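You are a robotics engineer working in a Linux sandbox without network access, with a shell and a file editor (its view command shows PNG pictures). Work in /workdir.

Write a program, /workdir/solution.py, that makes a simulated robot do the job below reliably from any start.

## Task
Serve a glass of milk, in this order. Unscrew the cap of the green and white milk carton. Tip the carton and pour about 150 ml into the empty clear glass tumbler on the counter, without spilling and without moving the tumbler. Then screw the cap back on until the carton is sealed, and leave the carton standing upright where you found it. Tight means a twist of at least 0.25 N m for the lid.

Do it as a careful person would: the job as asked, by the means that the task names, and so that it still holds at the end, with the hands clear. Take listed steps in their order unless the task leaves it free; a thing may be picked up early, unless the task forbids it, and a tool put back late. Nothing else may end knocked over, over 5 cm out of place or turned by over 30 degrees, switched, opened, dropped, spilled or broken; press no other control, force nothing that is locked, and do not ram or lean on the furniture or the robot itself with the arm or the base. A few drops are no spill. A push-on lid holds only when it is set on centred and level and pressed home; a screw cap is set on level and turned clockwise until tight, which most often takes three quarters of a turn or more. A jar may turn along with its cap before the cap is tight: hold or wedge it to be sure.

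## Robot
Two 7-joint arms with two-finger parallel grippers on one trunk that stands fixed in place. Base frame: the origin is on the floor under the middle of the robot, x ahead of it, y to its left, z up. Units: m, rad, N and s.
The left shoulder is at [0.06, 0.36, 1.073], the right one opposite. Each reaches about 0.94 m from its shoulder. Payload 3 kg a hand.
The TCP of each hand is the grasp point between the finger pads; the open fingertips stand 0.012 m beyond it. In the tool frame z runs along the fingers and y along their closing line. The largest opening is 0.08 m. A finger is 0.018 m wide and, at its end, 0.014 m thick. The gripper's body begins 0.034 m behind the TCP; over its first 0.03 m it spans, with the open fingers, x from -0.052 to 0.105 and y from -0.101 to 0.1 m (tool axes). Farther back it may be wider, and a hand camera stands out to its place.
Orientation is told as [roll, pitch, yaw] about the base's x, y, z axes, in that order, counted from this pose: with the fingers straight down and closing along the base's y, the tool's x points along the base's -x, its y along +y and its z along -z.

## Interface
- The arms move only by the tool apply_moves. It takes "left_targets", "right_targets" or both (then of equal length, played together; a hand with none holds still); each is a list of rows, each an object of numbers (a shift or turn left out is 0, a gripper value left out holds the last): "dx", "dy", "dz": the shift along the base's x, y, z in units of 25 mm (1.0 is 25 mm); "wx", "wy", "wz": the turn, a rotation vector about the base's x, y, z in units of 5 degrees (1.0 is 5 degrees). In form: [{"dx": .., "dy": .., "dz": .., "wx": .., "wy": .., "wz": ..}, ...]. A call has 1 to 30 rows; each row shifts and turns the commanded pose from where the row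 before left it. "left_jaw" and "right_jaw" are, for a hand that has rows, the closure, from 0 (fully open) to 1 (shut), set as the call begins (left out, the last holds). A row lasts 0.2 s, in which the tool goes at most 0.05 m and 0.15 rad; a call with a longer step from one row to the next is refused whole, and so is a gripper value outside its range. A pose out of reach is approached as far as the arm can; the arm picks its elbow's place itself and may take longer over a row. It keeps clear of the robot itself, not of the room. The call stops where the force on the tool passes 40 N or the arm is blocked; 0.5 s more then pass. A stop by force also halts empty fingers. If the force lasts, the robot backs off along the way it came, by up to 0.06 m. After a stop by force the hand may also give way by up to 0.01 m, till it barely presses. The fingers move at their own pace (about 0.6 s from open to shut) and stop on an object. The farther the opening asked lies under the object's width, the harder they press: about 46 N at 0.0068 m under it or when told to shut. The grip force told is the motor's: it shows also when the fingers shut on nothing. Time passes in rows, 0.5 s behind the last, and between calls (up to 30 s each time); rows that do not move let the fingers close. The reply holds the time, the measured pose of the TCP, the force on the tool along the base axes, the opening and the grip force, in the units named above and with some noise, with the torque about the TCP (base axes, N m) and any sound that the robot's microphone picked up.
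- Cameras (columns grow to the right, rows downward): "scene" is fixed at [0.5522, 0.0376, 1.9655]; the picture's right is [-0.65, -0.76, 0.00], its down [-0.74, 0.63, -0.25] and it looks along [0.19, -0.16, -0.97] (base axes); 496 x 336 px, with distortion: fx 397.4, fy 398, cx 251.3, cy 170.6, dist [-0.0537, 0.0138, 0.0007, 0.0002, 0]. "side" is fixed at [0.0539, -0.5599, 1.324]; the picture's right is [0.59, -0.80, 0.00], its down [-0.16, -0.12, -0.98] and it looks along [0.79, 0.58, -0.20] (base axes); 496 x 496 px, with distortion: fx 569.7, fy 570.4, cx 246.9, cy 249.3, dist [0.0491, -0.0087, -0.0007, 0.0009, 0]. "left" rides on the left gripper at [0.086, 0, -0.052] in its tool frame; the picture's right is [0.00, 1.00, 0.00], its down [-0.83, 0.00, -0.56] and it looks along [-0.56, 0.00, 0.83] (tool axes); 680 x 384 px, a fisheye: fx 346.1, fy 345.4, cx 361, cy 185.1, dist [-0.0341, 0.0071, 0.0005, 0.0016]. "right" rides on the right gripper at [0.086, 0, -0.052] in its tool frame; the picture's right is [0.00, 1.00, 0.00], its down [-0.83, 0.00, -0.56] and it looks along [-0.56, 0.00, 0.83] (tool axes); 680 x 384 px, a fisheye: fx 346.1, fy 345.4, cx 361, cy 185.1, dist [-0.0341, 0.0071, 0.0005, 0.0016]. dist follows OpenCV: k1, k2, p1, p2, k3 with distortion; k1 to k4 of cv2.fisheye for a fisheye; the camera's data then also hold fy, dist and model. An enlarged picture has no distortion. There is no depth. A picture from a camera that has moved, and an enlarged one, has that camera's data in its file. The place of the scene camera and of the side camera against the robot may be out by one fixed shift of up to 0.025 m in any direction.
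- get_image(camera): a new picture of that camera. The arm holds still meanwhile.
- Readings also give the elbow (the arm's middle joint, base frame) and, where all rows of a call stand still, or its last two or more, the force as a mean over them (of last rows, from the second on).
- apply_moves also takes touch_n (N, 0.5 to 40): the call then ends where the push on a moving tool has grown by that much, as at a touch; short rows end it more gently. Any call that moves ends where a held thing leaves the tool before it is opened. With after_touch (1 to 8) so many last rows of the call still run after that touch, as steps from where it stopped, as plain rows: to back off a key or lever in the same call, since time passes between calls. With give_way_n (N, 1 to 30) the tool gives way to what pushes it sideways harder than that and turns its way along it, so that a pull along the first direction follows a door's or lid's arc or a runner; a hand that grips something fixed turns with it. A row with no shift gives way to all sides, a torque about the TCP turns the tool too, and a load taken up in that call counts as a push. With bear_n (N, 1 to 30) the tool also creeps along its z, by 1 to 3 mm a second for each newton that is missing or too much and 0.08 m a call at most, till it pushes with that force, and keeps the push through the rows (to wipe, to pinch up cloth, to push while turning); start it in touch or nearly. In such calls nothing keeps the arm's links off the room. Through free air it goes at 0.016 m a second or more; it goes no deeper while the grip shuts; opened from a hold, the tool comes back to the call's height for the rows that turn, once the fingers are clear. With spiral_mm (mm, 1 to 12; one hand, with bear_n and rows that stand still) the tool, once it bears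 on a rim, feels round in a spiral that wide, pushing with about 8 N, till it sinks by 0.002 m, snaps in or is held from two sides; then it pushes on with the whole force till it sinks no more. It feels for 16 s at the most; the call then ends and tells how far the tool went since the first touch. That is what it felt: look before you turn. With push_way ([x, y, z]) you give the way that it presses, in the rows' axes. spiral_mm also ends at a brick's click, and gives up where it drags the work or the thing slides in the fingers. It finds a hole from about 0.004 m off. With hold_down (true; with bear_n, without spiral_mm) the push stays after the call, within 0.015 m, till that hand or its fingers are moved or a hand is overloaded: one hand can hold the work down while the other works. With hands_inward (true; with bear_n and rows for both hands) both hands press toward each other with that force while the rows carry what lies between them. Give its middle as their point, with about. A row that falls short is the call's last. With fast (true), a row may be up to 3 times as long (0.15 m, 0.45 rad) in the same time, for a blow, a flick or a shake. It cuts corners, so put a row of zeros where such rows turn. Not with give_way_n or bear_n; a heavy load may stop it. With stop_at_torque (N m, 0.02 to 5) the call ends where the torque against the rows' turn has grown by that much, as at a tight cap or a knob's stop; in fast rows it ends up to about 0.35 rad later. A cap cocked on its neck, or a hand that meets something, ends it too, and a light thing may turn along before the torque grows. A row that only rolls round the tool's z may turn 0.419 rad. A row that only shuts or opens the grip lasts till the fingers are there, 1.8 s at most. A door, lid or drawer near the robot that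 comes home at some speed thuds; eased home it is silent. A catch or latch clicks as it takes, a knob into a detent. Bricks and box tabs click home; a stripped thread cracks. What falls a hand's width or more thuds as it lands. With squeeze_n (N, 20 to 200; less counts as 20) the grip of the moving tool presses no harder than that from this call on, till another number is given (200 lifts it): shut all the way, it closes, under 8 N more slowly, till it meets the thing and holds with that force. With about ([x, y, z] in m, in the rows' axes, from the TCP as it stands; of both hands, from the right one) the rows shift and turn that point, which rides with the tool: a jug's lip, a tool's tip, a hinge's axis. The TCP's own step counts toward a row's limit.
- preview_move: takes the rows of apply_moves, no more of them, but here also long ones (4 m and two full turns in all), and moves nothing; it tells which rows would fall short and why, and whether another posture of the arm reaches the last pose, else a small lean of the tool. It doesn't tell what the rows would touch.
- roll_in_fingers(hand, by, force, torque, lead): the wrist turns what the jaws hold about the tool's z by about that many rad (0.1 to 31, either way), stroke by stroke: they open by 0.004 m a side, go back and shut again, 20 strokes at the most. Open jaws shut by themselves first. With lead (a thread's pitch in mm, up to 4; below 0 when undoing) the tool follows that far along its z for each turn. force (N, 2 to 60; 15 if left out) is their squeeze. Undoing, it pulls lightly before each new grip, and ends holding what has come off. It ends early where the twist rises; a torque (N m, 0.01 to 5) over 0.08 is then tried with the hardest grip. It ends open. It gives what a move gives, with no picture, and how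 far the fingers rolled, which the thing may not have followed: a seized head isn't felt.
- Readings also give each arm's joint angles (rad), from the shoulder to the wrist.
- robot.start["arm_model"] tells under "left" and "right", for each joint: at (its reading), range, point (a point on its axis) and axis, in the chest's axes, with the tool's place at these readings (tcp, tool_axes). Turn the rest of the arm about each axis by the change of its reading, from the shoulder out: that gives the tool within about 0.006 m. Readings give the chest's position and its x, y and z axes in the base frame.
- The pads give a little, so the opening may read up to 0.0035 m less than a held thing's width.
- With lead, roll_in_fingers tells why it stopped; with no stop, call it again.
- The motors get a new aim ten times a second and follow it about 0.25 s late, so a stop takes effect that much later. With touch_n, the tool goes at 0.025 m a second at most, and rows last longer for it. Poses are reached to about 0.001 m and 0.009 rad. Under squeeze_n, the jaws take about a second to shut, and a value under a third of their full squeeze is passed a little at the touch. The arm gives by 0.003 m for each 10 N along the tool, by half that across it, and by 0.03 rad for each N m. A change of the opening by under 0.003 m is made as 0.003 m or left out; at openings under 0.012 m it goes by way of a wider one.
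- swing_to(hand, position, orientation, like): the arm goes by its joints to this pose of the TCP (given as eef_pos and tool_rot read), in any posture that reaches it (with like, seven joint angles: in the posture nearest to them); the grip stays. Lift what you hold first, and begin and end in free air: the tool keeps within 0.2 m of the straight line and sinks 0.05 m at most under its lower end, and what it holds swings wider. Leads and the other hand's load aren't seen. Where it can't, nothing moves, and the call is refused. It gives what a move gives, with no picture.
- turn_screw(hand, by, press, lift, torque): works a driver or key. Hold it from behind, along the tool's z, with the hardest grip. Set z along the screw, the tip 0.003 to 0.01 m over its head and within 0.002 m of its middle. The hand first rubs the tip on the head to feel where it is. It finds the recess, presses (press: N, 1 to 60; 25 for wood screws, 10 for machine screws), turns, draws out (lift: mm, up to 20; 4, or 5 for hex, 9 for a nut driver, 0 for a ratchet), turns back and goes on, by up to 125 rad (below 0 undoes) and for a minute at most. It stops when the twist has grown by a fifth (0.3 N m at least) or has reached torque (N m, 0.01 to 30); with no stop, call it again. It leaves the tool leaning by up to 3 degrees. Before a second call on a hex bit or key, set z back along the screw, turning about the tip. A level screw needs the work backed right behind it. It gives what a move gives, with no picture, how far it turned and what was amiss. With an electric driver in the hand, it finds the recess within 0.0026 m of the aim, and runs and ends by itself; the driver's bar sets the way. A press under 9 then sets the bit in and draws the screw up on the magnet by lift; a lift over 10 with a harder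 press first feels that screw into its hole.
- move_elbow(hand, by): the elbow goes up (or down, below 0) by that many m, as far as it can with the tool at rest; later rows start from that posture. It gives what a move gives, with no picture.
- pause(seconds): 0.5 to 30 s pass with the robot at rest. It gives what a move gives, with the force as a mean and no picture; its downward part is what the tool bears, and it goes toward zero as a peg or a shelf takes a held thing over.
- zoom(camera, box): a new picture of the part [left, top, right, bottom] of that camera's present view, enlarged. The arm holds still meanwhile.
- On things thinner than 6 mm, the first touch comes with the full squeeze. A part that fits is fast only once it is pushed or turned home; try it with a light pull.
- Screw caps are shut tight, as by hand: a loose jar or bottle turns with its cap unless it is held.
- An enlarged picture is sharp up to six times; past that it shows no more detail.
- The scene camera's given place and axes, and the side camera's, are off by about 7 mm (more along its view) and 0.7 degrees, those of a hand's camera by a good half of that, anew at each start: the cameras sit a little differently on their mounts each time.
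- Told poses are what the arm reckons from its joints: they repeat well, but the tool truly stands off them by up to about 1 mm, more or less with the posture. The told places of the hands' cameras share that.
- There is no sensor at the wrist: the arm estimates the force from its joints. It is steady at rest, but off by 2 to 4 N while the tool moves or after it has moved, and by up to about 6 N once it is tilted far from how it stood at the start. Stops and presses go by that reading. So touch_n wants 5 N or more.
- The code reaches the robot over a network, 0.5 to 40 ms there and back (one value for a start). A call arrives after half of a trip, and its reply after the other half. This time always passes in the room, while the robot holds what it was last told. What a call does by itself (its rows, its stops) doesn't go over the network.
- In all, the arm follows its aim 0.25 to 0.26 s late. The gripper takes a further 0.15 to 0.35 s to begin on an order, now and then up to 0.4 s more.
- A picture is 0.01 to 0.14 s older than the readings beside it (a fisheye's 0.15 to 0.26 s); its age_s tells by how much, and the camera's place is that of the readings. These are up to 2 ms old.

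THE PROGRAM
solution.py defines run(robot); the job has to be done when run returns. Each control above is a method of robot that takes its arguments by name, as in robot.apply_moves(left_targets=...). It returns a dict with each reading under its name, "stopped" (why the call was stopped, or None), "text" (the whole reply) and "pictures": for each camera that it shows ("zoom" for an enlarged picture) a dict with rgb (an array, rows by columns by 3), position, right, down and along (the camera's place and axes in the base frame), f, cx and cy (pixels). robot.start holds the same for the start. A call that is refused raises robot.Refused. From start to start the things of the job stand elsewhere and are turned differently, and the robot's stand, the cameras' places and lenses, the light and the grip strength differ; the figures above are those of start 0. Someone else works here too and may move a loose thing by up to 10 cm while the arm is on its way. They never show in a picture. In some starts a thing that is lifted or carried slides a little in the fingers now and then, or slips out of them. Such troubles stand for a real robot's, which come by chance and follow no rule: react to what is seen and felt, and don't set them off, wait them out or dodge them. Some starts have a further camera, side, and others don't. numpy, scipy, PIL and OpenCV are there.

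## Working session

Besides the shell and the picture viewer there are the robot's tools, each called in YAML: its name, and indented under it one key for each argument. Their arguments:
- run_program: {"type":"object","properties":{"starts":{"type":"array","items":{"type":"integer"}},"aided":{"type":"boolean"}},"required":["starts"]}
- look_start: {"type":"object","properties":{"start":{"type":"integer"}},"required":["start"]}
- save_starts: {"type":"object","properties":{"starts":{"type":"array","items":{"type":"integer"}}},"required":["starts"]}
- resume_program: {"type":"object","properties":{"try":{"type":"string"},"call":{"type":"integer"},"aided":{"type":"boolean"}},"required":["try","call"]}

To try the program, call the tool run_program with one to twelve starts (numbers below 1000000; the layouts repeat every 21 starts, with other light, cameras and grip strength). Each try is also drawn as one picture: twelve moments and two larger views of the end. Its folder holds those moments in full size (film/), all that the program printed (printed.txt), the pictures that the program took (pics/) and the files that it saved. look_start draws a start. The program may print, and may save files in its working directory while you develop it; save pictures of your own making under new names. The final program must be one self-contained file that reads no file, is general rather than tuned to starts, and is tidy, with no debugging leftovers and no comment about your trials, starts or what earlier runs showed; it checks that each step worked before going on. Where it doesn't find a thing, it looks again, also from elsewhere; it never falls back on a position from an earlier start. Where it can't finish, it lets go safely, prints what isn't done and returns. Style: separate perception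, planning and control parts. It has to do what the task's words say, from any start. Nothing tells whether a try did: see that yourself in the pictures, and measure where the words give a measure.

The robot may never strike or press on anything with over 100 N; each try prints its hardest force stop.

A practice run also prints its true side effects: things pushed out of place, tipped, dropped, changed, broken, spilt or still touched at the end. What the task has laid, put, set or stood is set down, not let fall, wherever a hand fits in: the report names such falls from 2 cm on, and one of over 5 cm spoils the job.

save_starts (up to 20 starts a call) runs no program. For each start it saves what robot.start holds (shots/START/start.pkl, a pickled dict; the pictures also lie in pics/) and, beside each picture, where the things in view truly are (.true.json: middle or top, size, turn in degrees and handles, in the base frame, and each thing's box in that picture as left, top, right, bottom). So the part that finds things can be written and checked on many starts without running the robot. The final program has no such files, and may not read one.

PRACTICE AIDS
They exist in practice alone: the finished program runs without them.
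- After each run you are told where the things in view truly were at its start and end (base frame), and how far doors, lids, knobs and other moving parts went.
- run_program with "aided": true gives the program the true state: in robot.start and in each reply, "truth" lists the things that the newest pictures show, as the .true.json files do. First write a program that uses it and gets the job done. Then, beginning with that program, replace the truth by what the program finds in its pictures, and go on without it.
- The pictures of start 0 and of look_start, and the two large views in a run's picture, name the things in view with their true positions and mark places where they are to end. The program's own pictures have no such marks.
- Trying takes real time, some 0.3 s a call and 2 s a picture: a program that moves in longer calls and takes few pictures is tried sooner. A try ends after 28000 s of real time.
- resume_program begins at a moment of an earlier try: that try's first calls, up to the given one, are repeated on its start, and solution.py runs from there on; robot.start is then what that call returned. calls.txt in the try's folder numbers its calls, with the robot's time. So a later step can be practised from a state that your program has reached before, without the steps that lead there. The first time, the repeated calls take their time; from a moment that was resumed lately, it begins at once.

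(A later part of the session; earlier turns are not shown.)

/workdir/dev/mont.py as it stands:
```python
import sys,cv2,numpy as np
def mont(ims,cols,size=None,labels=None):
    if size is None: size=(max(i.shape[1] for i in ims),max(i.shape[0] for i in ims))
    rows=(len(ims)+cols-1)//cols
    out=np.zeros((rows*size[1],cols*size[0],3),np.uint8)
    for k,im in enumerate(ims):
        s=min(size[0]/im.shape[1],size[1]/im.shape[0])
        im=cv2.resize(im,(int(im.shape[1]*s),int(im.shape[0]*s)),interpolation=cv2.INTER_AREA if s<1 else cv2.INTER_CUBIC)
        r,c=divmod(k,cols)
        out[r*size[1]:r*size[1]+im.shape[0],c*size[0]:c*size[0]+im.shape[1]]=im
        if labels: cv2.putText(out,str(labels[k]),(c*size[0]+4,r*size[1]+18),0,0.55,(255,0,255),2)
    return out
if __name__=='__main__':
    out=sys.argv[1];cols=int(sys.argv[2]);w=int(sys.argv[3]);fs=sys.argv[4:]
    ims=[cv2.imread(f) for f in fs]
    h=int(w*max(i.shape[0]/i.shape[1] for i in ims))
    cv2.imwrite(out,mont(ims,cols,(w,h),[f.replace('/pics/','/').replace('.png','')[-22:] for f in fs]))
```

```bash
cd /workdir && ls -la . src dev runs && cat src/a_head.py src/b_see.py
```

```text
.:
total 72
drwxr-xr-x  9 agent agent  4096 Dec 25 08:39 .
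drwxr-xr-x 22 root  root   4096 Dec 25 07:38 ..
drwxr-xr-x  2 agent agent  4096 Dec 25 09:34 dev
drwxr-xr-x  2 agent agent  4096 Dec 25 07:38 pics
drwxr-xr-x  7 agent agent  4096 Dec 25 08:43 runs
drwxr-xr-x 42 agent agent  4096 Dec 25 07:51 shots
-rw-r--r--  1 agent agent 34118 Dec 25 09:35 solution.py
drwxr-xr-x  2 agent agent  4096 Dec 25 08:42 src
drwxr-xr-x  3 agent agent  4096 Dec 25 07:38 start0
drwxr-xr-x  2 agent agent  4096 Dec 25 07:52 v

dev:
total 76
drwxr-xr-x 2 agent agent 4096 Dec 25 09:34 .
drwxr-xr-x 9 agent agent 4096 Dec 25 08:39 ..
-rw-r--r-- 1 agent agent 7301 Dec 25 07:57 base.py
-rw-r--r-- 1 agent agent 2702 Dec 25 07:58 ctl.py
-rw-r--r-- 1 agent agent 1829 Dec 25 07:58 e1.py
-rw-r--r-- 1 agent agent 1622 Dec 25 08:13 e2.py
-rw-r--r-- 1 agent agent 8974 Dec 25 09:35 e3.py
-rw-r--r-- 1 agent agent 1325 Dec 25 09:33 lib.py
-rw-r--r-- 1 agent agent 1484 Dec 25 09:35 log.py
-rw-r--r-- 1 agent agent  972 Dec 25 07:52 mont.py
-rw-r--r-- 1 agent agent 1242 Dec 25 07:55 t1.py
-rw-r--r-- 1 agent agent  932 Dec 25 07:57 t2.py
-rw-r--r-- 1 agent agent  727 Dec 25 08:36 t3.py
-rw-r--r-- 1 agent agent  949 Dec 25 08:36 t4.py
-rw-r--r-- 1 agent agent  656 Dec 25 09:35 t5.py
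-rw-r--r-- 1 agent agent  797 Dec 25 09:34 t6.py

runs:
total 28
drwxr-xr-x 7 agent agent 4096 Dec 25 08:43 .
drwxr-xr-x 9 agent agent 4096 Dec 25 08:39 ..
drwxr-xr-x 4 agent agent 4096 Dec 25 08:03 003_start2
drwxr-xr-x 4 agent agent 4096 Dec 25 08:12 004_start2
drwxr-xr-x 4 agent agent 4096 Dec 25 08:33 005_start2
drwxr-xr-x 4 agent agent 4096 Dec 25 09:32 006_start1
drwxr-xr-x 4 agent agent 4096 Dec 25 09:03 006_start2

src:
total 36
drwxr-xr-x 2 agent agent  4096 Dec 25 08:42 .
drwxr-xr-x 9 agent agent  4096 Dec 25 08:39 ..
-rw-r--r-- 1 agent agent  3095 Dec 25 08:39 a_head.py
-rw-r--r-- 1 agent agent  1790 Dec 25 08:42 b_see.py
-rw-r--r-- 1 agent agent 18775 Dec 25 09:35 c_plan.py
"""Serve a glass of milk with two arms.

One hand (the holder) takes the carton by its sides and keeps it to the end.  The other
(the helper) unscrews the cap, keeps it, watches the level in the glass through its
camera while the holder pours, and screws the cap on again.

A pose is [x, y, z, yaw, pitch, spin]: from fingers straight down, the tool is pitched
forward, then turned about the vertical, and spun about its own z.
"""
import itertools
import warnings
from dataclasses import dataclass

import cv2
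import numpy as np
from scipy import ndimage, optimize
from scipy.spatial.transform import Rotation

# The things of the job (m, ml, N m).
COUNTER_Z = 0.900
FREE_DEPTH = 0.165          # strip along the counter's front that no handle or knob reaches
APPLIANCE_DEPTH = 0.215     # from the counter's front to the appliances on it
APPLIANCE_TOP = 1.20
CARTON_SIDE = 0.068
SHOULDER_HEIGHT = 0.219
NECK_HEIGHT = 0.233
NECK_RADIUS = 0.011
CAP_TOP = 0.236
CAP_RADIUS = 0.0135
THREAD_PITCH_MM = 3.0
GLASS_HEIGHT = 0.092
GLASS_RADIUS = 0.040
WANTED_ML = 150.0
SEALED_TORQUE = 0.25

# The robot.
HANDS = ("left", "right")
SIDE = {"left": 1.0, "right": -1.0}
EYE_IN_TOOL = np.array([0.086, 0.0, -0.052])
EYE_LEAN = np.radians(34.1)
FINGERS_DOWN = np.diag([-1.0, 1.0, -1.0])
UP = np.array([0.0, 0.0, 1.0])


class Trouble(Exception):
    """A step that could not be done."""


# ----------------------------------------------------------------------------- geometry

def unit(v):
    return v / np.linalg.norm(v, axis=-1, keepdims=True)


def heading(angle):
    angle = np.asarray(angle, float)
    return np.stack([np.cos(angle), np.sin(angle), np.zeros_like(angle)], -1)


def wrapped(angle, period=2 * np.pi):
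    return (angle + period / 2) % period - period / 2


def turn(vector):
    return Rotation.from_rotvec(vector).as_matrix()


def turn_between(start, end):
    return Rotation.from_matrix(end @ np.swapaxes(start, -1, -2)).as_rotvec()


def nearest_rotation(matrix):
    u, _, vt = np.linalg.svd(matrix)
    return u @ vt


def pose_axes(pose):
    pose = np.asarray(pose, float)
    angles = pose[..., 3:].reshape(-1, 3) * [1, -1, -1]
    return (Rotation.from_euler("ZYZ", angles).as_matrix() @ FINGERS_DOWN).reshape(pose.shape[:-1] + (3, 3))


def in_base(pose, points):
    """Base-frame places of tool-frame points, for any number of poses."""
    pose = np.asarray(pose, float)
    return pose[..., None, :3] + np.atleast_2d(points) @ np.swapaxes(pose_axes(pose), -1, -2)


def shifted(pose, by):
    return np.asarray(pose, float) + np.concatenate([by, np.zeros(3)])


def circle(centre, radius, count=48):
    return np.asarray(centre, float) + radius * heading(np.arange(count) * 2 * np.pi / count)


def between(waypoints, steps):
    """Poses along the legs of a path (or of a batch of paths), without its first pose."""
    waypoints = np.asarray(waypoints, float)
    share = np.arange(1, steps + 1)[:, None] / steps
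    legs = waypoints[..., :-1, None, :] + share * np.diff(waypoints, axis=-2)[..., None, :]
    return legs.reshape(waypoints.shape[:-2] + (-1, 6))


# ----------------------------------------------------------------------------- perception

class View:
    """One picture with its camera."""

    def __init__(self, picture, mount=np.zeros(6)):
        self.picture = picture
        self.rgb = np.asarray(picture["rgb"], np.float32)
        axes = nearest_rotation(np.column_stack([picture["right"], picture["down"], picture["along"]]))
        self.position = np.asarray(picture["position"], float) + axes @ mount[:3]
        self.axes = axes @ turn(mount[3:])
        self.focal = np.array([picture["f"], picture.get("fy", picture["f"])])
        self.centre = np.array([picture["cx"], picture["cy"]])
        self.dist = np.asarray(picture.get("dist", np.zeros(5)), float)
        self.fisheye = picture.get("model") == "fisheye"

    def project(self, points):
        x, y, z = np.moveaxis((points - self.position) @ self.axes, -1, 0)
        k = self.dist
        if self.fisheye:
            off = np.hypot(x, y) + 1e-12
            angle = np.arctan2(off, z)
            scale = angle * np.polyval([*k[3::-1], 1], angle ** 2) / off
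            flat = x * scale, y * scale
        else:
            x, y = x / np.maximum(z, 1e-6), y / np.maximum(z, 1e-6)
            r2 = np.minimum(x * x + y * y, 2.0)
            scale = np.polyval([k[4], k[1], k[0], 1], r2)
            flat = (x * scale + 2 * k[2] * x * y + k[3] * (r2 + 2 * x * x),
                    y * scale + 2 * k[3] * x * y + k[2] * (r2 + 2 * y * y))
        return np.stack(flat, -1) * self.focal + self.centre

    def sample(self, points, image=None):
        """Colours at a two-dimensional array of points."""
        pixels = self.project(points).astype(np.float32)
        return cv2.remap(self.rgb if image is None else image, pixels, None, cv2.INTER_LINEAR)
```

```bash
cd /workdir && cat src/c_plan.py
```

```text
# ----------------------------------------------------------------------------- planning

GRIP_HEIGHTS = (0.140, 0.153)   # the higher one passes over the glass
GRIP_SHORT = 0.005          # the TCP stays this far short of the carton's axis
CARRY_LIFT = 0.020
STAND_OFF = 0.130
FULL_TILT = np.radians(105)

HAND_BALLS = np.array(
    [(x, y, z, 0.020) for x in (-0.012, 0.012) for y in (-0.085, -0.045, 0, 0.045, 0.085) for z in (-0.056, -0.09)]
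    + [(0.086, 0, -0.054, 0.022), (0.06, 0, -0.085, 0.014)]
    + [(-0.038, y, z, 0.014) for y in (-0.01, 0.01) for z in (-0.055, -0.08)]
    + [(0, s * y, z, r) for s in (-1, 1) for y, z, r in ((0.06, -0.13, 0.03), (0.047, 0, 0.012), (0.055, -0.025, 0.014))])
CARTON_FROM_NECK = np.array(
    [(h - NECK_HEIGHT, a * CARTON_SIDE / 2, b * CARTON_SIDE / 2)
     for h in np.linspace(0, SHOULDER_HEIGHT + 0.003, 9) for a in (-1, 0, 1) for b in (-1, 0, 1) if a or b])


def angle_about(axis, u, v):
    u, v = (w - np.multiply.outer(w @ axis, axis) for w in (u, v))
    return np.arctan2(np.cross(u, v) @ axis, np.sum(u * v, -1))


def two_turns(outer, inner, start, end, branch):
    """Angles about two axes at right angles that take start to end; nan where there are none."""
    a, b = end @ outer, start @ inner
    rest = np.sum(start * start, -1) - a ** 2 - b ** 2
    middle = (np.multiply.outer(a, outer) + np.multiply.outer(b, inner)
              + np.multiply.outer(branch * np.sqrt(np.where(rest > 0, rest, np.nan)), np.cross(outer, inner)))
    return angle_about(outer, middle, end), angle_about(inner, start, middle)


class ArmModel:
    """Kinematics of one arm, for batches of postures, with balls that wrap its links."""

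    def __init__(self, model, chest):
        self.home = np.array(model["at"])
        self.low, self.high = np.array(model["range"]).T
        self.point = np.array(model["point"]) + chest
        self.axis = unit(np.array(model["axis"]))
        self.tcp = np.array(model["tcp"]) + chest
        self.axes = nearest_rotation(np.array(model["tool_axes"]).T)
        self.cross = np.cross(np.eye(3), self.axis[:, None, :])
        self.ball_link, self.ball_centre, self.ball_radius = map(np.array, zip(*self._link_balls()))

    def _link_balls(self):
        shoulder, upper, elbow, wrist = self.point[1:5]
        fore = self.axis[4] * np.sign(self.axis[4] @ (wrist - elbow))
        hinge, tool = self.axis[5], self.axes[:, 2]
        offset = self.tcp - wrist - tool * (tool @ (self.tcp - wrist))
        return ([(2, shoulder + t * (upper - shoulder), 0.07) for t in (0.5, 1.0)]
                + [(3, elbow + t * self.axis[3], 0.07) for t in (-0.05, 0.05)]
                + [(4, wrist - t * fore, 0.062) for t in (0.31, 0.25, 0.2)]
                + [(4, wrist - t * fore + 0.08 * hinge, 0.04) for t in (0.17, 0.12, 0.07)]
                + [(4, wrist + t * hinge, 0.058) for t in (0.035, 0.075)]
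                + [(5, wrist, 0.058), (5, wrist + offset / 2 - 0.02 * tool, 0.052)]
                + [(5, wrist + offset + t * tool, 0.052) for t in (-0.035, 0.0, 0.035)]
                + [(6, self.tcp - 0.13 * tool, 0.052)])

    def _turns(self, joint, angle):
        k = self.cross[joint]
        return np.eye(3) + np.sin(angle)[:, None, None] * k + (1 - np.cos(angle))[:, None, None] * (k @ k)

    def _frames(self, q):
        turned, moved, frames = np.eye(3), 0.0, []
        for joint, point in enumerate(self.point):
            own = self._turns(joint, q[:, joint] - self.home[joint])
            moved = moved + (turned @ (point - own @ point)[..., None])[..., 0]
            turned = turned @ own
            frames.append((turned, moved))
        return (np.stack(part, 1) for part in zip(*frames))

    def balls(self, q):
        turned, moved = self._frames(q.reshape(-1, 7))
        centres = np.einsum("nkij,kj->nki", turned[:, self.ball_link], self.ball_centre) + moved[:, self.ball_link]
        return centres.reshape(q.shape[:-1] + (-1, 3))

    def freedom(self, q):
        """How far (rad) a posture is from the joint limits and from the stretched elbow."""
        return np.minimum(np.minimum(q - self.low, self.high - q).min(-1), q[..., 3] - 0.5)

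    def postures(self, pose, count=60):
        """Postures that reach a pose, in closed form for a sweep of the last joint."""
        last = np.tile(np.linspace(self.low[6], self.high[6], count), 4) - self.home[6]
        wrist_branch, shoulder_branch = np.repeat([[1, 1, -1, -1], [1, -1, 1, -1]], count, axis=1)
        shoulder, elbow, wrist, axis = self.point[0], self.point[3], self.point[4], self.axis
        back = lambda m: m.transpose(0, 2, 1)
        whole = pose_axes(pose) @ self.axes.T
        six = whole @ back(self._turns(6, last))
        wrist_now = pose[:3] + whole @ (self.point[6] - self.tcp) + six @ (wrist - self.point[6])
        u, v = wrist - elbow, shoulder - elbow
        cosine = (u @ u + v @ v - np.sum((wrist_now - shoulder) ** 2, 1)) / (2 * np.sqrt((u @ u) * (v @ v)))
        bend = angle_about(axis[3], u, v)
        t4 = bend - np.sign(bend) * np.arccos(np.where(np.abs(cosine) < 1, cosine, np.nan))
        t5, t6 = two_turns(axis[4], axis[5], np.einsum("nji,nj->ni", six, shoulder - wrist_now),
                           back(self._turns(3, t4)) @ v - u, wrist_branch)
        three = six @ back(self._turns(3, t4) @ self._turns(4, t5) @ self._turns(5, t6))
        t1, t2 = two_turns(axis[0], axis[1], axis[2], three @ axis[2], shoulder_branch)
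        t3 = angle_about(axis[2], axis[3], back(self._turns(0, t1) @ self._turns(1, t2)) @ three @ axis[3])
        q = (np.column_stack([t1, t2, t3, t4, t5, t6, last]) + self.home - self.low) % (2 * np.pi) + self.low
        return q[np.all(q <= self.high, 1) & (np.abs(q[:, 0]) < 1.8)]

    def follow(self, q, poses):
        """Postures along paths with the least joint motion, as the arm itself takes them, and their freedom."""
        q = np.broadcast_to(q, (len(poses), 7)).copy()
        axes, path, freedom = pose_axes(poses), [], []
        for k in range(poses.shape[1]):
            for _ in range(4):
                turned, moved = self._frames(q)
                tcp = turned[:, 6] @ self.tcp + moved[:, 6]
                miss = np.hstack([poses[:, k, :3] - tcp, 0.3 * turn_between(turned[:, 6] @ self.axes, axes[:, k])])
                axis = np.einsum("nkij,kj->nki", turned, self.axis)
                lever = tcp[:, None] - np.einsum("nkij,kj->nki", turned, self.point) - moved
                jac = np.concatenate([np.cross(axis, lever), 0.3 * axis], 2)
                step = (jac @ np.linalg.solve(jac.transpose(0, 2, 1) @ jac + 1e-4 * np.eye(6), miss[..., None]))[..., 0]
                q = q + np.clip(step, -0.4, 0.4)
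            path.append(q)
            freedom.append(np.where(np.linalg.norm(miss, axis=1) < 0.002, self.freedom(q), -1.0))
        return np.stack(path, 1), np.min(freedom, 0)


@dataclass
class Scene:
    edge: float             # x of the counter's front
    carton: np.ndarray      # middle of its foot
    carton_yaw: float
    glass: np.ndarray       # middle of its foot


def corner_gap(a, b):
    return np.hypot(np.maximum(a, 0), np.maximum(b, 0)) + np.minimum(np.maximum(a, b), 0)


def room_gaps(scene, points, radius, carton_stands=False):
    """Least gap of each path to the room, and to the edge of the counter's free strip."""
    x, z = points[..., 0], points[..., 2]
    gaps = [corner_gap(scene.edge - x, z - COUNTER_Z),
            corner_gap(scene.edge + APPLIANCE_DEPTH - x, z - APPLIANCE_TOP) + 0.008]
    standing = [(scene.glass, GLASS_RADIUS, GLASS_HEIGHT)] + carton_stands * [(scene.carton, 0.05, CAP_TOP)]
    for foot, width, height in standing:
        gaps.append(corner_gap(np.hypot(x - foot[0], points[..., 1] - foot[1]) - width, z - foot[2] - height))
    least = lambda gap: (gap - radius).reshape(len(points), -1).min(1)
    return least(np.min(gaps, 0)), least(corner_gap(scene.edge + FREE_DEPTH - x, z - APPLIANCE_TOP))


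def body_balls(arm, q, poses):
    centres = np.concatenate([arm.balls(q), in_base(poses, HAND_BALLS[:, :3])], -2)
    return centres, np.concatenate([arm.ball_radius, HAND_BALLS[:, 3]])


def gap_between(centres, radius, other_centres, other_radius):
    """Least gap of each path's balls to one fixed set of balls."""
    a, b = centres.reshape(len(centres), -1, 3), other_centres.reshape(-1, 3)
    apart = np.sqrt(np.maximum(np.sum(a * a, -1)[..., None] + np.sum(b * b, -1) - 2 * a @ b.T, 0))
    return (np.min(apart - np.resize(other_radius, len(b)), -1) - np.resize(radius, a.shape[1])).min(1)


def path_cost(freedom, gap, strip_gap, wanted_gap=0.025):
    """Zero for a roomy path; 10 or more for one that cannot be taken."""
    return (3 * (np.maximum(0.5 - freedom, 0) / 0.5) ** 2 + 2 * (np.maximum(wanted_gap - gap, 0) / wanted_gap) ** 2
            + 20 * np.maximum(0.02 - strip_gap, 0) + 10 * (freedom < 0.05) + 10 * (gap < 0.004))


def rate_path(arm, scene, q, poses, neck=None, wanted_gap=0.025):
    path, freedom = arm.follow(q, poses)
    gap, strip = room_gaps(scene, *body_balls(arm, path, poses))
    if neck is not None:
        gap, strip = np.minimum((gap, strip), room_gaps(scene, in_base(poses, neck + CARTON_FROM_NECK), 0.0))
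    return path, path_cost(freedom, gap, strip, wanted_gap)


def travel(waypoints):
    legs = np.diff(waypoints, axis=-2)
    return (np.linalg.norm(legs[..., :3], axis=-1) + 0.15 * np.abs(legs[..., 3:]).sum(-1)).sum(-1)


def level_pose(position, yaw, tilt=0.0):
    """Fingers level and along yaw, the camera above them; tilt rolls the hand to its right."""
    return np.array([*position, yaw, np.pi / 2, np.pi + tilt])


def grasp_pose(carton, yaw, neck):
    """The grasp that puts the carton's neck at that place in the tool frame."""
    return level_pose(carton + (NECK_HEIGHT - neck[0]) * UP - neck[2] * heading(yaw), yaw)


def eye_pose(target, yaw, elevation, distance):
    """The pose whose camera looks at target from that distance and elevation, facing along yaw."""
    pose = np.array([0, 0, 0, yaw, np.pi / 2 - elevation - EYE_LEAN, 0])
    eye = target + distance * (np.sin(elevation) * UP - np.cos(elevation) * heading(yaw))
    return shifted(pose, eye - pose_axes(pose) @ EYE_IN_TOOL)


def rest_pose(hand):
    return np.array([0.42, 0.42 * SIDE[hand], 1.32, -0.3 * SIDE[hand], 0, 0])


def pour_pose(hand, glass, yaw, tilt, neck):
    """The holder's pose at one tilt: the lip over the glass, as low as hand and carton allow."""
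    side, cos, sin = SIDE[hand], np.cos(tilt), np.sin(tilt)
    pose = level_pose(np.zeros(3), yaw, side * tilt)
    short = 0.013 + 0.075 * max(0.0, 1 - tilt / np.radians(55))
    lip = pose_axes(pose) @ (neck + [0, side * NECK_RADIUS, 0])
    flank = CARTON_SIDE / 2 - NECK_RADIUS
    height = max(NECK_HEIGHT * cos + flank * sin + 0.02,
                 (neck[0] + 0.032) * cos + (0.104 - NECK_RADIUS) * sin + 0.014,
                 GLASS_HEIGHT + 0.014 + (flank + (GLASS_RADIUS - 0.013) * max(cos, 0)) / max(sin, 0.8))
    return shifted(pose, glass + height * UP - short * heading(yaw - side * np.pi / 2) - lip)


@dataclass
class Pouring:
    yaw: float
    approach: np.ndarray    # holder: from the work pose to the side of the glass
    watch: np.ndarray       # helper: from its rest pose to the pose that it watches from
    cost: float


@dataclass
class Plan:
    holder: str
    helper: str
    neck: np.ndarray        # top of the carton's neck in the holder's tool frame
    ready_posture: np.ndarray
    reach: np.ndarray       # holder: ready, stand-off, grasp
    carry: np.ndarray       # holder: lifted, two corners, work pose
    cap_yaw: float
    cost: float


class Planner:
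    """Picks the hands and their paths by playing candidates through the arm models."""

    def __init__(self, start):
        chest = np.array(start["chest position"])
        self.arms = {hand: ArmModel(start["arm_model"][hand], chest) for hand in HANDS}
        self.rest = {hand: arm.follow(arm.home, between([[*arm.tcp, 0, 0, 0], rest_pose(hand)], 8)[None])[0][0, -1]
                     for hand, arm in self.arms.items()}

    def plan(self, scene):
        best = None
        square = wrapped(scene.carton_yaw, np.pi / 2) + np.pi / 2 * np.array([0, -1, 1])
        for height, (holder, helper), yaw in itertools.product(GRIP_HEIGHTS, (HANDS, HANDS[::-1]), square):
            neck = np.array([NECK_HEIGHT - height, 0.0, GRIP_SHORT])
            extra = 0.6 * (height > GRIP_HEIGHTS[0])
            if abs(yaw) > np.radians(80) or (best and best.cost < extra + 0.5):
                continue
            for cost, ready, reach, carry, q in self._holds(holder, scene, yaw, neck):
                cap_yaw, cap_cost = self._capping(helper, carry[-1], q, neck)
                cost += extra + cap_cost
                if cost < (best.cost if best else 10):
                    cost += self.pouring(holder, scene, carry[-1], q, neck).cost
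                if cost < (best.cost if best else 10):
                    best = Plan(holder, helper, neck, ready, reach, carry, cap_yaw, cost)
        return best

    def _holds(self, hand, scene, yaw, neck):
        """The few best ways to take the carton along yaw and bring it to where the helper reaches."""
        arm, grasp = self.arms[hand], grasp_pose(scene.carton, yaw, neck)
        q = arm.postures(grasp)
        q = q[arm.freedom(q) > 0.05]
        if not len(q):
            return []
        q = q[np.argsort(-arm.freedom(q))][:24:3]
        stand_off = shifted(grasp, -STAND_OFF * heading(yaw))
        ready = shifted(stand_off, 0.16 * UP - 0.03 * heading(yaw))
        ready[0] = min(ready[0], scene.edge - 0.06)
        reach = np.array([ready, stand_off, grasp])
        poses = np.vstack([grasp, between(reach[::-1], 4)])
        backward, cost = rate_path(arm, scene, q, np.broadcast_to(poses, (len(q),) + poses.shape))
        keep = [k for k in np.argsort(cost)[:3] if cost[k] < 10]
        carries = self._carries(hand, scene, grasp)
        if not keep or not len(carries):
            return []
        which, route = np.repeat(keep, len(carries)), np.tile(carries, (len(keep), 1, 1))
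        path, carry_cost = rate_path(arm, scene, q[which], between(route, 3), neck, CARRY_LIFT)
        total = cost[which] + carry_cost + 0.5 * travel(route) + 4 * (route[:, 0, 2] - grasp[2] - CARRY_LIFT)
        holds, seen = [], set()
        for k in np.argsort(total):
            work = (round(route[k, -1, 1], 2), which[k])
            if total[k] < 10 and work not in seen and len(holds) < 5:
                seen.add(work)
                holds.append((total[k], backward[which[k], -1], reach, route[k], path[k, -1]))
        return holds

    def _carries(self, hand, scene, grasp):
        routes = []
        for y, swing, (lift, dodge) in itertools.product(
                (-0.06, 0.02, 0.10), (-0.5, 0.0, 0.5),
                ((CARRY_LIFT, 0.0), (CARRY_LIFT, -0.05), (CARRY_LIFT, 0.05), (GLASS_HEIGHT + CARRY_LIFT, 0.0))):
            lifted = shifted(grasp, lift * UP)
            work = level_pose([0.58, -SIDE[hand] * y, grasp[2] + CARRY_LIFT], grasp[3] + swing)
            front = np.array([work[0], lifted[1] + dodge, *lifted[2:3], *(lifted[3:] + work[3:]) / 2])
            routes.append([lifted, shifted(lifted, [-0.02, dodge, 0]), front, work])
        return np.array(routes)

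    def _capping(self, helper, work, holder_q, neck):
        arm, holder = self.arms[helper], self.arms[HANDS[helper == "left"]]
        neck = in_base(work, neck)[0]
        line = neck - arm.point[0]
        yaws = np.arctan2(line[1], line[0]) - SIDE[helper] * np.array([0.0, 0.4, 0.8])
        routes = np.array([[rest_pose(helper), [*(neck + 0.08 * UP), yaw, 0, 0], [*neck, yaw, 0, 0]] for yaw in yaws])
        poses = between(routes, 4)
        path, freedom = arm.follow(self.rest[helper], poses)
        apart = gap_between(*body_balls(arm, path, poses), holder.balls(holder_q), holder.ball_radius)
        cost = path_cost(freedom, apart, 1.0, 0.04)
        return yaws[cost.argmin()], cost.min()

    def pouring(self, hand, scene, work, q, neck):
        """The best way to pour from the work pose, and the helper's way to watch it."""
        arm = self.arms[hand]
        yaws = np.radians(np.arange(-60, 61, 10))
        routes = []
        for yaw in yaws:
            tilting = [pour_pose(hand, scene.glass, yaw, tilt, neck) for tilt in np.linspace(0, FULL_TILT, 8)]
            routes.append([work, [work[0], *tilting[0][1:]], *tilting])
        routes = np.array(routes)
        poses = np.concatenate([between(routes[:, :3], 4), routes[:, 3:]], 1)
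        path, cost = rate_path(arm, scene, q, poses, neck, 0.012)
        cost = cost + 0.5 * travel(routes[:, :3])
        best = Pouring(0.0, routes[0, :3], routes[0, :3], np.inf)
        for k in np.argsort(cost)[:3]:
            if cost[k] < min(best.cost, 10):
                watch, watch_cost = self._watching(HANDS[hand == "left"], scene, arm, path[k], poses[k], neck)
                if cost[k] + watch_cost < best.cost:
                    self.dbg2=(cost[k],arm.freedom(path[k]).min(),watch_cost,self.dbg)
                    best = Pouring(yaws[k], routes[k, :3], watch, cost[k] + watch_cost)
        return best

    def _watching(self, helper, scene, holder, holder_path, holder_poses, neck):
        arm, target = self.arms[helper], scene.glass + 0.07 * UP
        views = np.array([eye_pose(target, -SIDE[helper] * np.radians(yaw), np.radians(elevation), distance)
                          for yaw in (35, 50, 65, 80, 95, 110) for elevation in (21,) for distance in (0.25, 0.31)])
        routes = np.array([[rest_pose(helper), shifted(view, 0.12 * UP - 0.05 * heading(view[3])), view] for view in views])
        poses = between(routes, 4)
        path, cost = rate_path(arm, scene, self.rest[helper], poses, wanted_gap=0.04)
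        centres, radius = body_balls(holder, holder_path, holder_poses)
        load = in_base(holder_poses, neck + CARTON_FROM_NECK[-8:])
        watching = body_balls(arm, path[:, -1], views)
        apart = np.minimum(gap_between(*watching, centres, radius), gap_between(*watching, load, 0.012))
        eyes = in_base(views, EYE_IN_TOOL)[:, 0]
        marks = circle(scene.glass + 0.05 * UP, 0.025, 6)
        sight = eyes[:, None, None] + np.linspace(0.1, 0.9, 12)[:, None, None] * (marks - eyes[:, None])[:, None]
        hidden = np.maximum(0.01 - gap_between(sight, 0.0, centres[-4:], radius), 0)
        cost = (cost + path_cost(1.0, apart - 0.015, 1.0, 0.03) + 150 * hidden
                + 3 * (np.linalg.norm(eyes - target, axis=1) - 0.25))
        self.dbg=(cost.argmin(),arm.freedom(path[cost.argmin()]).min(),apart[cost.argmin()],hidden[cost.argmin()])
        return routes[cost.argmin()], cost.min()
```

```bash
cd /workdir && cat dev/e3.py dev/log.py dev/lib.py
```

```text
class Hands:
    def __init__(self, robot):
        self.robot, self.state = robot, dict(robot.start)
        self.aim = {hand: np.array([*self.state[hand + "_eef_pos"], 0, 0, 0], float) for hand in HANDS}
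    def call(self, name, **arguments):
        reply = getattr(self.robot, name)(**arguments)
        self.state.update(reply)
        return reply
    def read(self, hand, what): return np.array(self.state[f"{hand}_{what}"], float)
    def axes(self, hand): return Rotation.from_euler("xyz", self.read(hand, "tool_rot")).as_matrix() @ FINGERS_DOWN
    def go(self, hand, waypoints, speed=0.15, spin=0.5, **options):
        for goal in np.atleast_2d(waypoints):
            start = self.aim[hand]
            here, axes = self.read(hand, "eef_pos"), self.axes(hand)
            lag = turn_between(pose_axes(start), axes)
            seconds = max(np.linalg.norm(goal[:3] - here) / speed, (np.linalg.norm((goal - start)[3:]) + np.linalg.norm(lag)) / spin)
            count = int(np.ceil(seconds / 0.2)) + 2
            pace = np.minimum(np.minimum(np.arange(count) + 1, count - np.arange(count)), 3)
            share = np.concatenate([[0], np.cumsum(pace) / pace.sum()])[:, None]
            places = here + share * (goal[:3] - here)
            frames = turn((1 - share) * lag) @ pose_axes(start + share * (goal - start))
            steps = np.hstack([np.diff(places, axis=0) / 0.025, np.degrees(turn_between(frames[:-1], frames[1:])) / 5])
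            rows = [dict(zip(("dx", "dy", "dz", "wx", "wy", "wz"), map(float, step))) for step in steps]
            self.aim[hand] = np.array(goal, float)
            for k in range(0, count, 30):
                reply = self.call("apply_moves", **{hand + "_targets": rows[k:k + 30]}, **options)
                if reply["stopped"]: return reply["stopped"]
            e = self.read(hand, "eef_pos") - goal[:3]
            if np.linalg.norm(e) > 0.003: print("miss", hand, e, goal, self.read(hand, "joint angles"))
    def jaw(self, hand, closure, **options):
        self.call("apply_moves", **{hand + "_targets": [{}], hand + "_jaw": closure}, **options)
    def swing(self, hand, pose, posture):
        with warnings.catch_warnings():
            warnings.simplefilter("ignore")
            angles = Rotation.from_matrix(pose_axes(pose) @ FINGERS_DOWN).as_euler("xyz")
        self.call("swing_to", hand=hand, position=pose[:3].tolist(), orientation=angles.tolist(), like=posture.tolist())
        self.aim[hand] = pose.copy()
    def roll(self, hand, **arguments):
        before = self.read(hand, "joint angles")[6]
        reply = self.call("roll_in_fingers", hand=hand, **arguments)
        guess = self.aim[hand][3] + SIDE[hand] * (self.read(hand, "joint angles")[6] - before)
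        self.aim[hand] = np.array([*self.read(hand, "eef_pos"), guess + wrapped(self.read(hand, "tool_rot")[2] - guess), 0, 0])
        return reply
    def look(self, camera, tag=""):
        self.robot.tag = tag
        return self.call("get_image", camera=camera)["pictures"][camera]

def survey_poses(hand):
    poses = []
    for x, y, z, yaw, pitch in ((0.47, 0.25, 1.33, -25, 20), (0.60, 0.30, 1.31, -60, 10), (0.56, 0.08, 1.33, 20, 3), (0.50, 0.05, 1.25, 10, 30)):
        pose = np.array([0, 0, 0, SIDE[hand] * np.radians(yaw), np.radians(pitch), 0])
        poses.append(shifted(pose, [x, SIDE[hand] * y, z] - pose_axes(pose) @ EYE_IN_TOOL))
    return poses

def crude_level(view, empty, glass):
    v = np.arctan2(*(view.position - glass)[1::-1]); h = np.arange(0.012, 0.09, 0.001)
    pts = glass + 0.035 * heading(v + np.linspace(-0.7, 0.7, 15)) + h[:, None, None] * UP
    ring = glass + 0.065 * heading(v + np.linspace(-1.2, 1.2, 40))[None]
    a, b = view.sample(pts).min(2), empty.sample(pts).min(2)
    gain = np.median(empty.sample(ring).mean(2) / view.sample(ring).mean(2))
    prof = np.median(a * gain, 1); base = np.median(b, 1)
    if prof[1] < base[1] + 25: return 0.0
    step = prof[:-3] - prof[3:]
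    k = np.argmax(step > max(8, 0.06 * prof[1]))
    return h[k] + 0.002

def run(robot):
    H = Hands(robot); P = Planner(robot.start); T = robot.truth
    def tr(n): return np.array(T[n]["centre"])
    def say(tag, hand):
        print(f"{tag}: t={H.state['clock']} F", H.read(hand, "contact_force"), "w", H.read(hand, "width"), "carton", tr("milk carton"), T["milk carton"]["yaw"], T["milk carton"]["tilt"], "lid", tr("lid") if "lid" in T else None, T.get("lid", {}).get("tilt"), "glass", tr("tumbler")[:2])
    def scene():
        edge = T["microwave power dial"]["centre"][0] - 0.2 if "microwave power dial" in T else 0.7
        return Scene(edge, np.array([*tr("milk carton")[:2], 0.9]), np.radians(T["milk carton"]["yaw"]), np.array([*tr("tumbler")[:2], 0.9]))
    say("start", "left")
    for hand in HANDS: H.go(hand, rest_pose(hand))
    for hand in HANDS:
        for pose in survey_poses(hand): H.go(hand, pose); H.look(hand, "survey")
        H.go(hand, rest_pose(hand))
    say("surveyed", "left")
    for attempt in range(3):
        sc = scene(); plan = P.plan(sc)
        if plan is None: print("no plan", sc); return
        A, B = plan.holder, plan.helper; print("plan", A, plan.cost, np.degrees(plan.reach[0, 3]), sc.edge)
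        H.swing(A, plan.reach[0], plan.ready_posture); H.look(A, "ready"); say("ready", A)
        ok = True
        for pose in (plan.reach[1], 0.5 * plan.reach[1] + 0.5 * plan.reach[2]):
            H.go(A, pose); H.look(A, "standoff"); say("standoff", A)
            if np.linalg.norm(scene().carton - sc.carton) > 0.003: ok = False; print("CARTON MOVED"); break
        if ok: break
        H.go(A, plan.reach[1::-1]); H.swing(A, rest_pose(A), P.rest[A])
    H.go(A, plan.reach[2], speed=0.05); H.jaw(A, 1.0); H.look(A, "held"); say("gripped", A)
    for pose in plan.carry:
        stop = H.go(A, pose, speed=0.08); H.look(A, "held"); say("carry", A)
        if stop: H.look("scene"); say("stopped", A); return
    work = plan.carry[-1]
    cap = in_base(work, plan.neck)[0]
    for up in (0.08, 0.04):
        H.go(B, [*(cap + up * UP), plan.cap_yaw, 0, 0]); H.look(B, "cap"); say("cap", B)
    cap = tr("lid") + 0.008 * UP
    H.go(B, [*cap, plan.cap_yaw, 0, 0], speed=0.04); H.look(B, "cap")
    for k in range(3):
        rep = H.roll(B, by=-9.0, force=40, lead=-3); print(rep["text"].split("\n")[-3:])
        if "come off" in rep["text"]: break
    off = H.aim[B].copy(); H.look(B, "off"); say("off", B)
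    H.go(B, shifted(off, 0.035 * UP), speed=0.04); H.look(B, "neck"); say("lifted", B)
    above = np.array([*(off[:3] + 0.035 * UP), plan.cap_yaw, 0, 0])
    H.go(B, above); H.look(B, "neck")
    H.go(B, shifted(above, 0.04 * UP)); H.go(B, rest_pose(B))
    sc = scene(); sc.edge = sc.edge
    po = P.pouring(A, sc, work, H.read(A, "joint angles"), plan.neck); print("pouring", np.degrees(po.yaw), po.cost)
    H.go(B, po.watch[1]); H.look(B, "glass"); H.go(B, po.watch[2]); H.look(B, "glass"); say("watch", B)
    H.go(A, po.approach[1:], speed=0.08); H.look(B, "glass"); say("beside", A)
    for deg in (18, 36, 50): H.go(A, pour_pose(A, sc.glass, po.yaw, np.radians(deg), plan.neck), spin=0.3)
    empty = View(H.look(B, "empty")); say("tilted", A)
    deg, level = 50.0, 0.0
    while False and level < 0.046:
        deg += 1.0 if level > 0 or deg > 70 else 2.0
        H.go(A, pour_pose(A, sc.glass, po.yaw, np.radians(deg), plan.neck))
        level = crude_level(View(H.look(B, f"pour {deg}")), empty, sc.glass)
        if level > 0: print(H.state["clock"], deg, round(level, 4), H.read(A, "contact_force")[2])
    for d in (36, 18, 0): H.go(A, pour_pose(A, sc.glass, po.yaw, np.radians(d), plan.neck), spin=0.3)
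    print("final", crude_level(View(H.look(B, "poured")), empty, sc.glass)); say("poured", A)
    H.go(A, po.approach[1::-1], speed=0.08); H.look(B, "poured")
    H.go(B, po.watch[1::-1]); H.go(B, shifted(above, 0.04 * UP)); H.go(B, above); H.look(B, "neck"); say("back", B); say("back", A)
    H.go(B, shifted(off, 0.035 * UP)); H.look(B, "neck")
    H.go(B, shifted(off, 0.003 * UP), speed=0.04); H.look(B, "seat"); say("seat", B)
    H.call("apply_moves", **{B + "_targets": [{}] * 6}, bear_n=5); H.aim[B][:3] = H.read(B, "eef_pos"); H.look(B, "seat"); say("borne", B); print(H.aim[B][:3] - off[:3])
    for k in range(3):
        rep = H.roll(B, by=9.0, force=25, lead=3, torque=0.45); print(rep["text"].split("\n")[-3:])
        H.look(B, "tight"); say("rolled", B)
        if "twist" in rep["text"] or "tight" in rep["text"]: break
    H.go(B, shifted(H.aim[B], 0.04 * UP), speed=0.05); H.jaw(B, 0.0); H.go(B, above); H.look(B, "cap"); say("capped", B)
    H.go(B, shifted(above, 0.04 * UP)); H.go(B, rest_pose(B))
    H.go(A, plan.carry[::-1], speed=0.08); H.look(A, "held"); say("over", A)
    H.go(A, shifted(plan.reach[2], -0.004 * UP), speed=0.02, touch_n=6); say("down", A); print(H.read(A, "eef_pos") - plan.reach[2, :3])
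    H.jaw(A, 0.0); H.go(A, plan.reach[1::-1], speed=0.08); H.look(A, "end"); say("end", A)


# ---- development only
import pickle, time
np.set_printoptions(precision=4, suppress=True, linewidth=220)
class Spy:
    def __init__(s, robot): s._r = robot; s.start = robot.start; s.Refused = robot.Refused; s.n = 0; s.rec = []; s.truth = {}; s.tag = ""; s._note("start", {}, robot.start)
    def _note(s, name, kw, rep):
        for t in rep.get("truth") or []: s.truth[t["name"]] = t
        pics = {c: dict(p, rgb=cv2.imencode(".png", np.ascontiguousarray(p["rgb"]))[1]) for c, p in (rep.get("pictures") or {}).items()}
        s.rec.append(dict(n=s.n, name=name, tag=s.tag, kw=kw, rep={k: v for k, v in rep.items() if k != "pictures"}, pics=pics))
    def __getattr__(s, name):
        def call(**kw):
            s.n += 1
            try: rep = getattr(s._r, name)(**kw)
            except s.Refused as e: print(s.n, "REFUSED", name, e); raise
            s._note(name, kw, rep)
            if rep.get("stopped"): print(f"#{s.n} t={rep.get('clock')} {name} STOP: {rep['stopped']}")
            for l in rep["text"].split("\n"):
                if not l.startswith(("left", "right", "chest", "clock", "stopped")) and name not in ("get_image", "zoom"): print(f"#{s.n} {name} text: {l[:200]}")
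            return rep
        return call
_run = run
_out = open("log.txt", "w"); _print = print
def print(*a): _print(*a, file=_out, flush=True)
def run(robot):
    spy = Spy(robot)
    try: _run(spy)
    finally:
        pickle.dump(spy.rec, open("rec.pkl", "wb")); _print("#end")
import glob,pickle,json,time,sys,os
for f in sorted(glob.glob('/workdir/src/[a-d]_*.py')): exec(compile(open(f).read(),f,'exec'))
from mont import mont
np.set_printoptions(precision=3,suppress=True,linewidth=200)
def load(s):
    d = pickle.load(open(f"/workdir/shots/{s}/start.pkl", "rb")); th = {}
    for f in glob.glob(f"/workdir/shots/{s}/pics/*.true.json"):
        for t in json.load(open(f))["things"]: th[t["name"]] = t
    return d, th
EDGE={0:.75,1:.70,2:.70,3:.75,4:.65,5:.70,6:.75,7:.75,8:.65,9:.70,10:.70,11:.70,12:.70,13:.65,14:.75,15:.65,16:.65,17:.65,18:.70,19:.70,20:.70}
def true_scene(s):
    d,th=load(s); c=th['milk carton']; g=th['tumbler']
    return d,Scene(EDGE[s%21],np.array([*c['centre'][:2],.9]),np.radians(c['yaw']),np.array([*g['centre'][:2],.9]))
def rec(name):
    R=pickle.load(open(f'/workdir/runs/{name}/rec.pkl','rb'))
    for r in R:
        for p in r['pics'].values(): p['rgb']=cv2.imdecode(p['rgb'],1)
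    return R
def pics(R,tag): return [(r,next(iter(r['pics'].values()))) for r in R if r['name'] in('get_image','zoom') and r['tag'].startswith(tag)]
def bgr(p): return np.ascontiguousarray(np.clip(p['rgb'] if isinstance(p,dict) else p,0,255).astype(np.uint8)[...,::-1])
def save(ims,cols,size=None,labels=None,f='a'): cv2.imwrite(f'/workdir/v/{f}.png',mont(ims,cols,size,labels))
```

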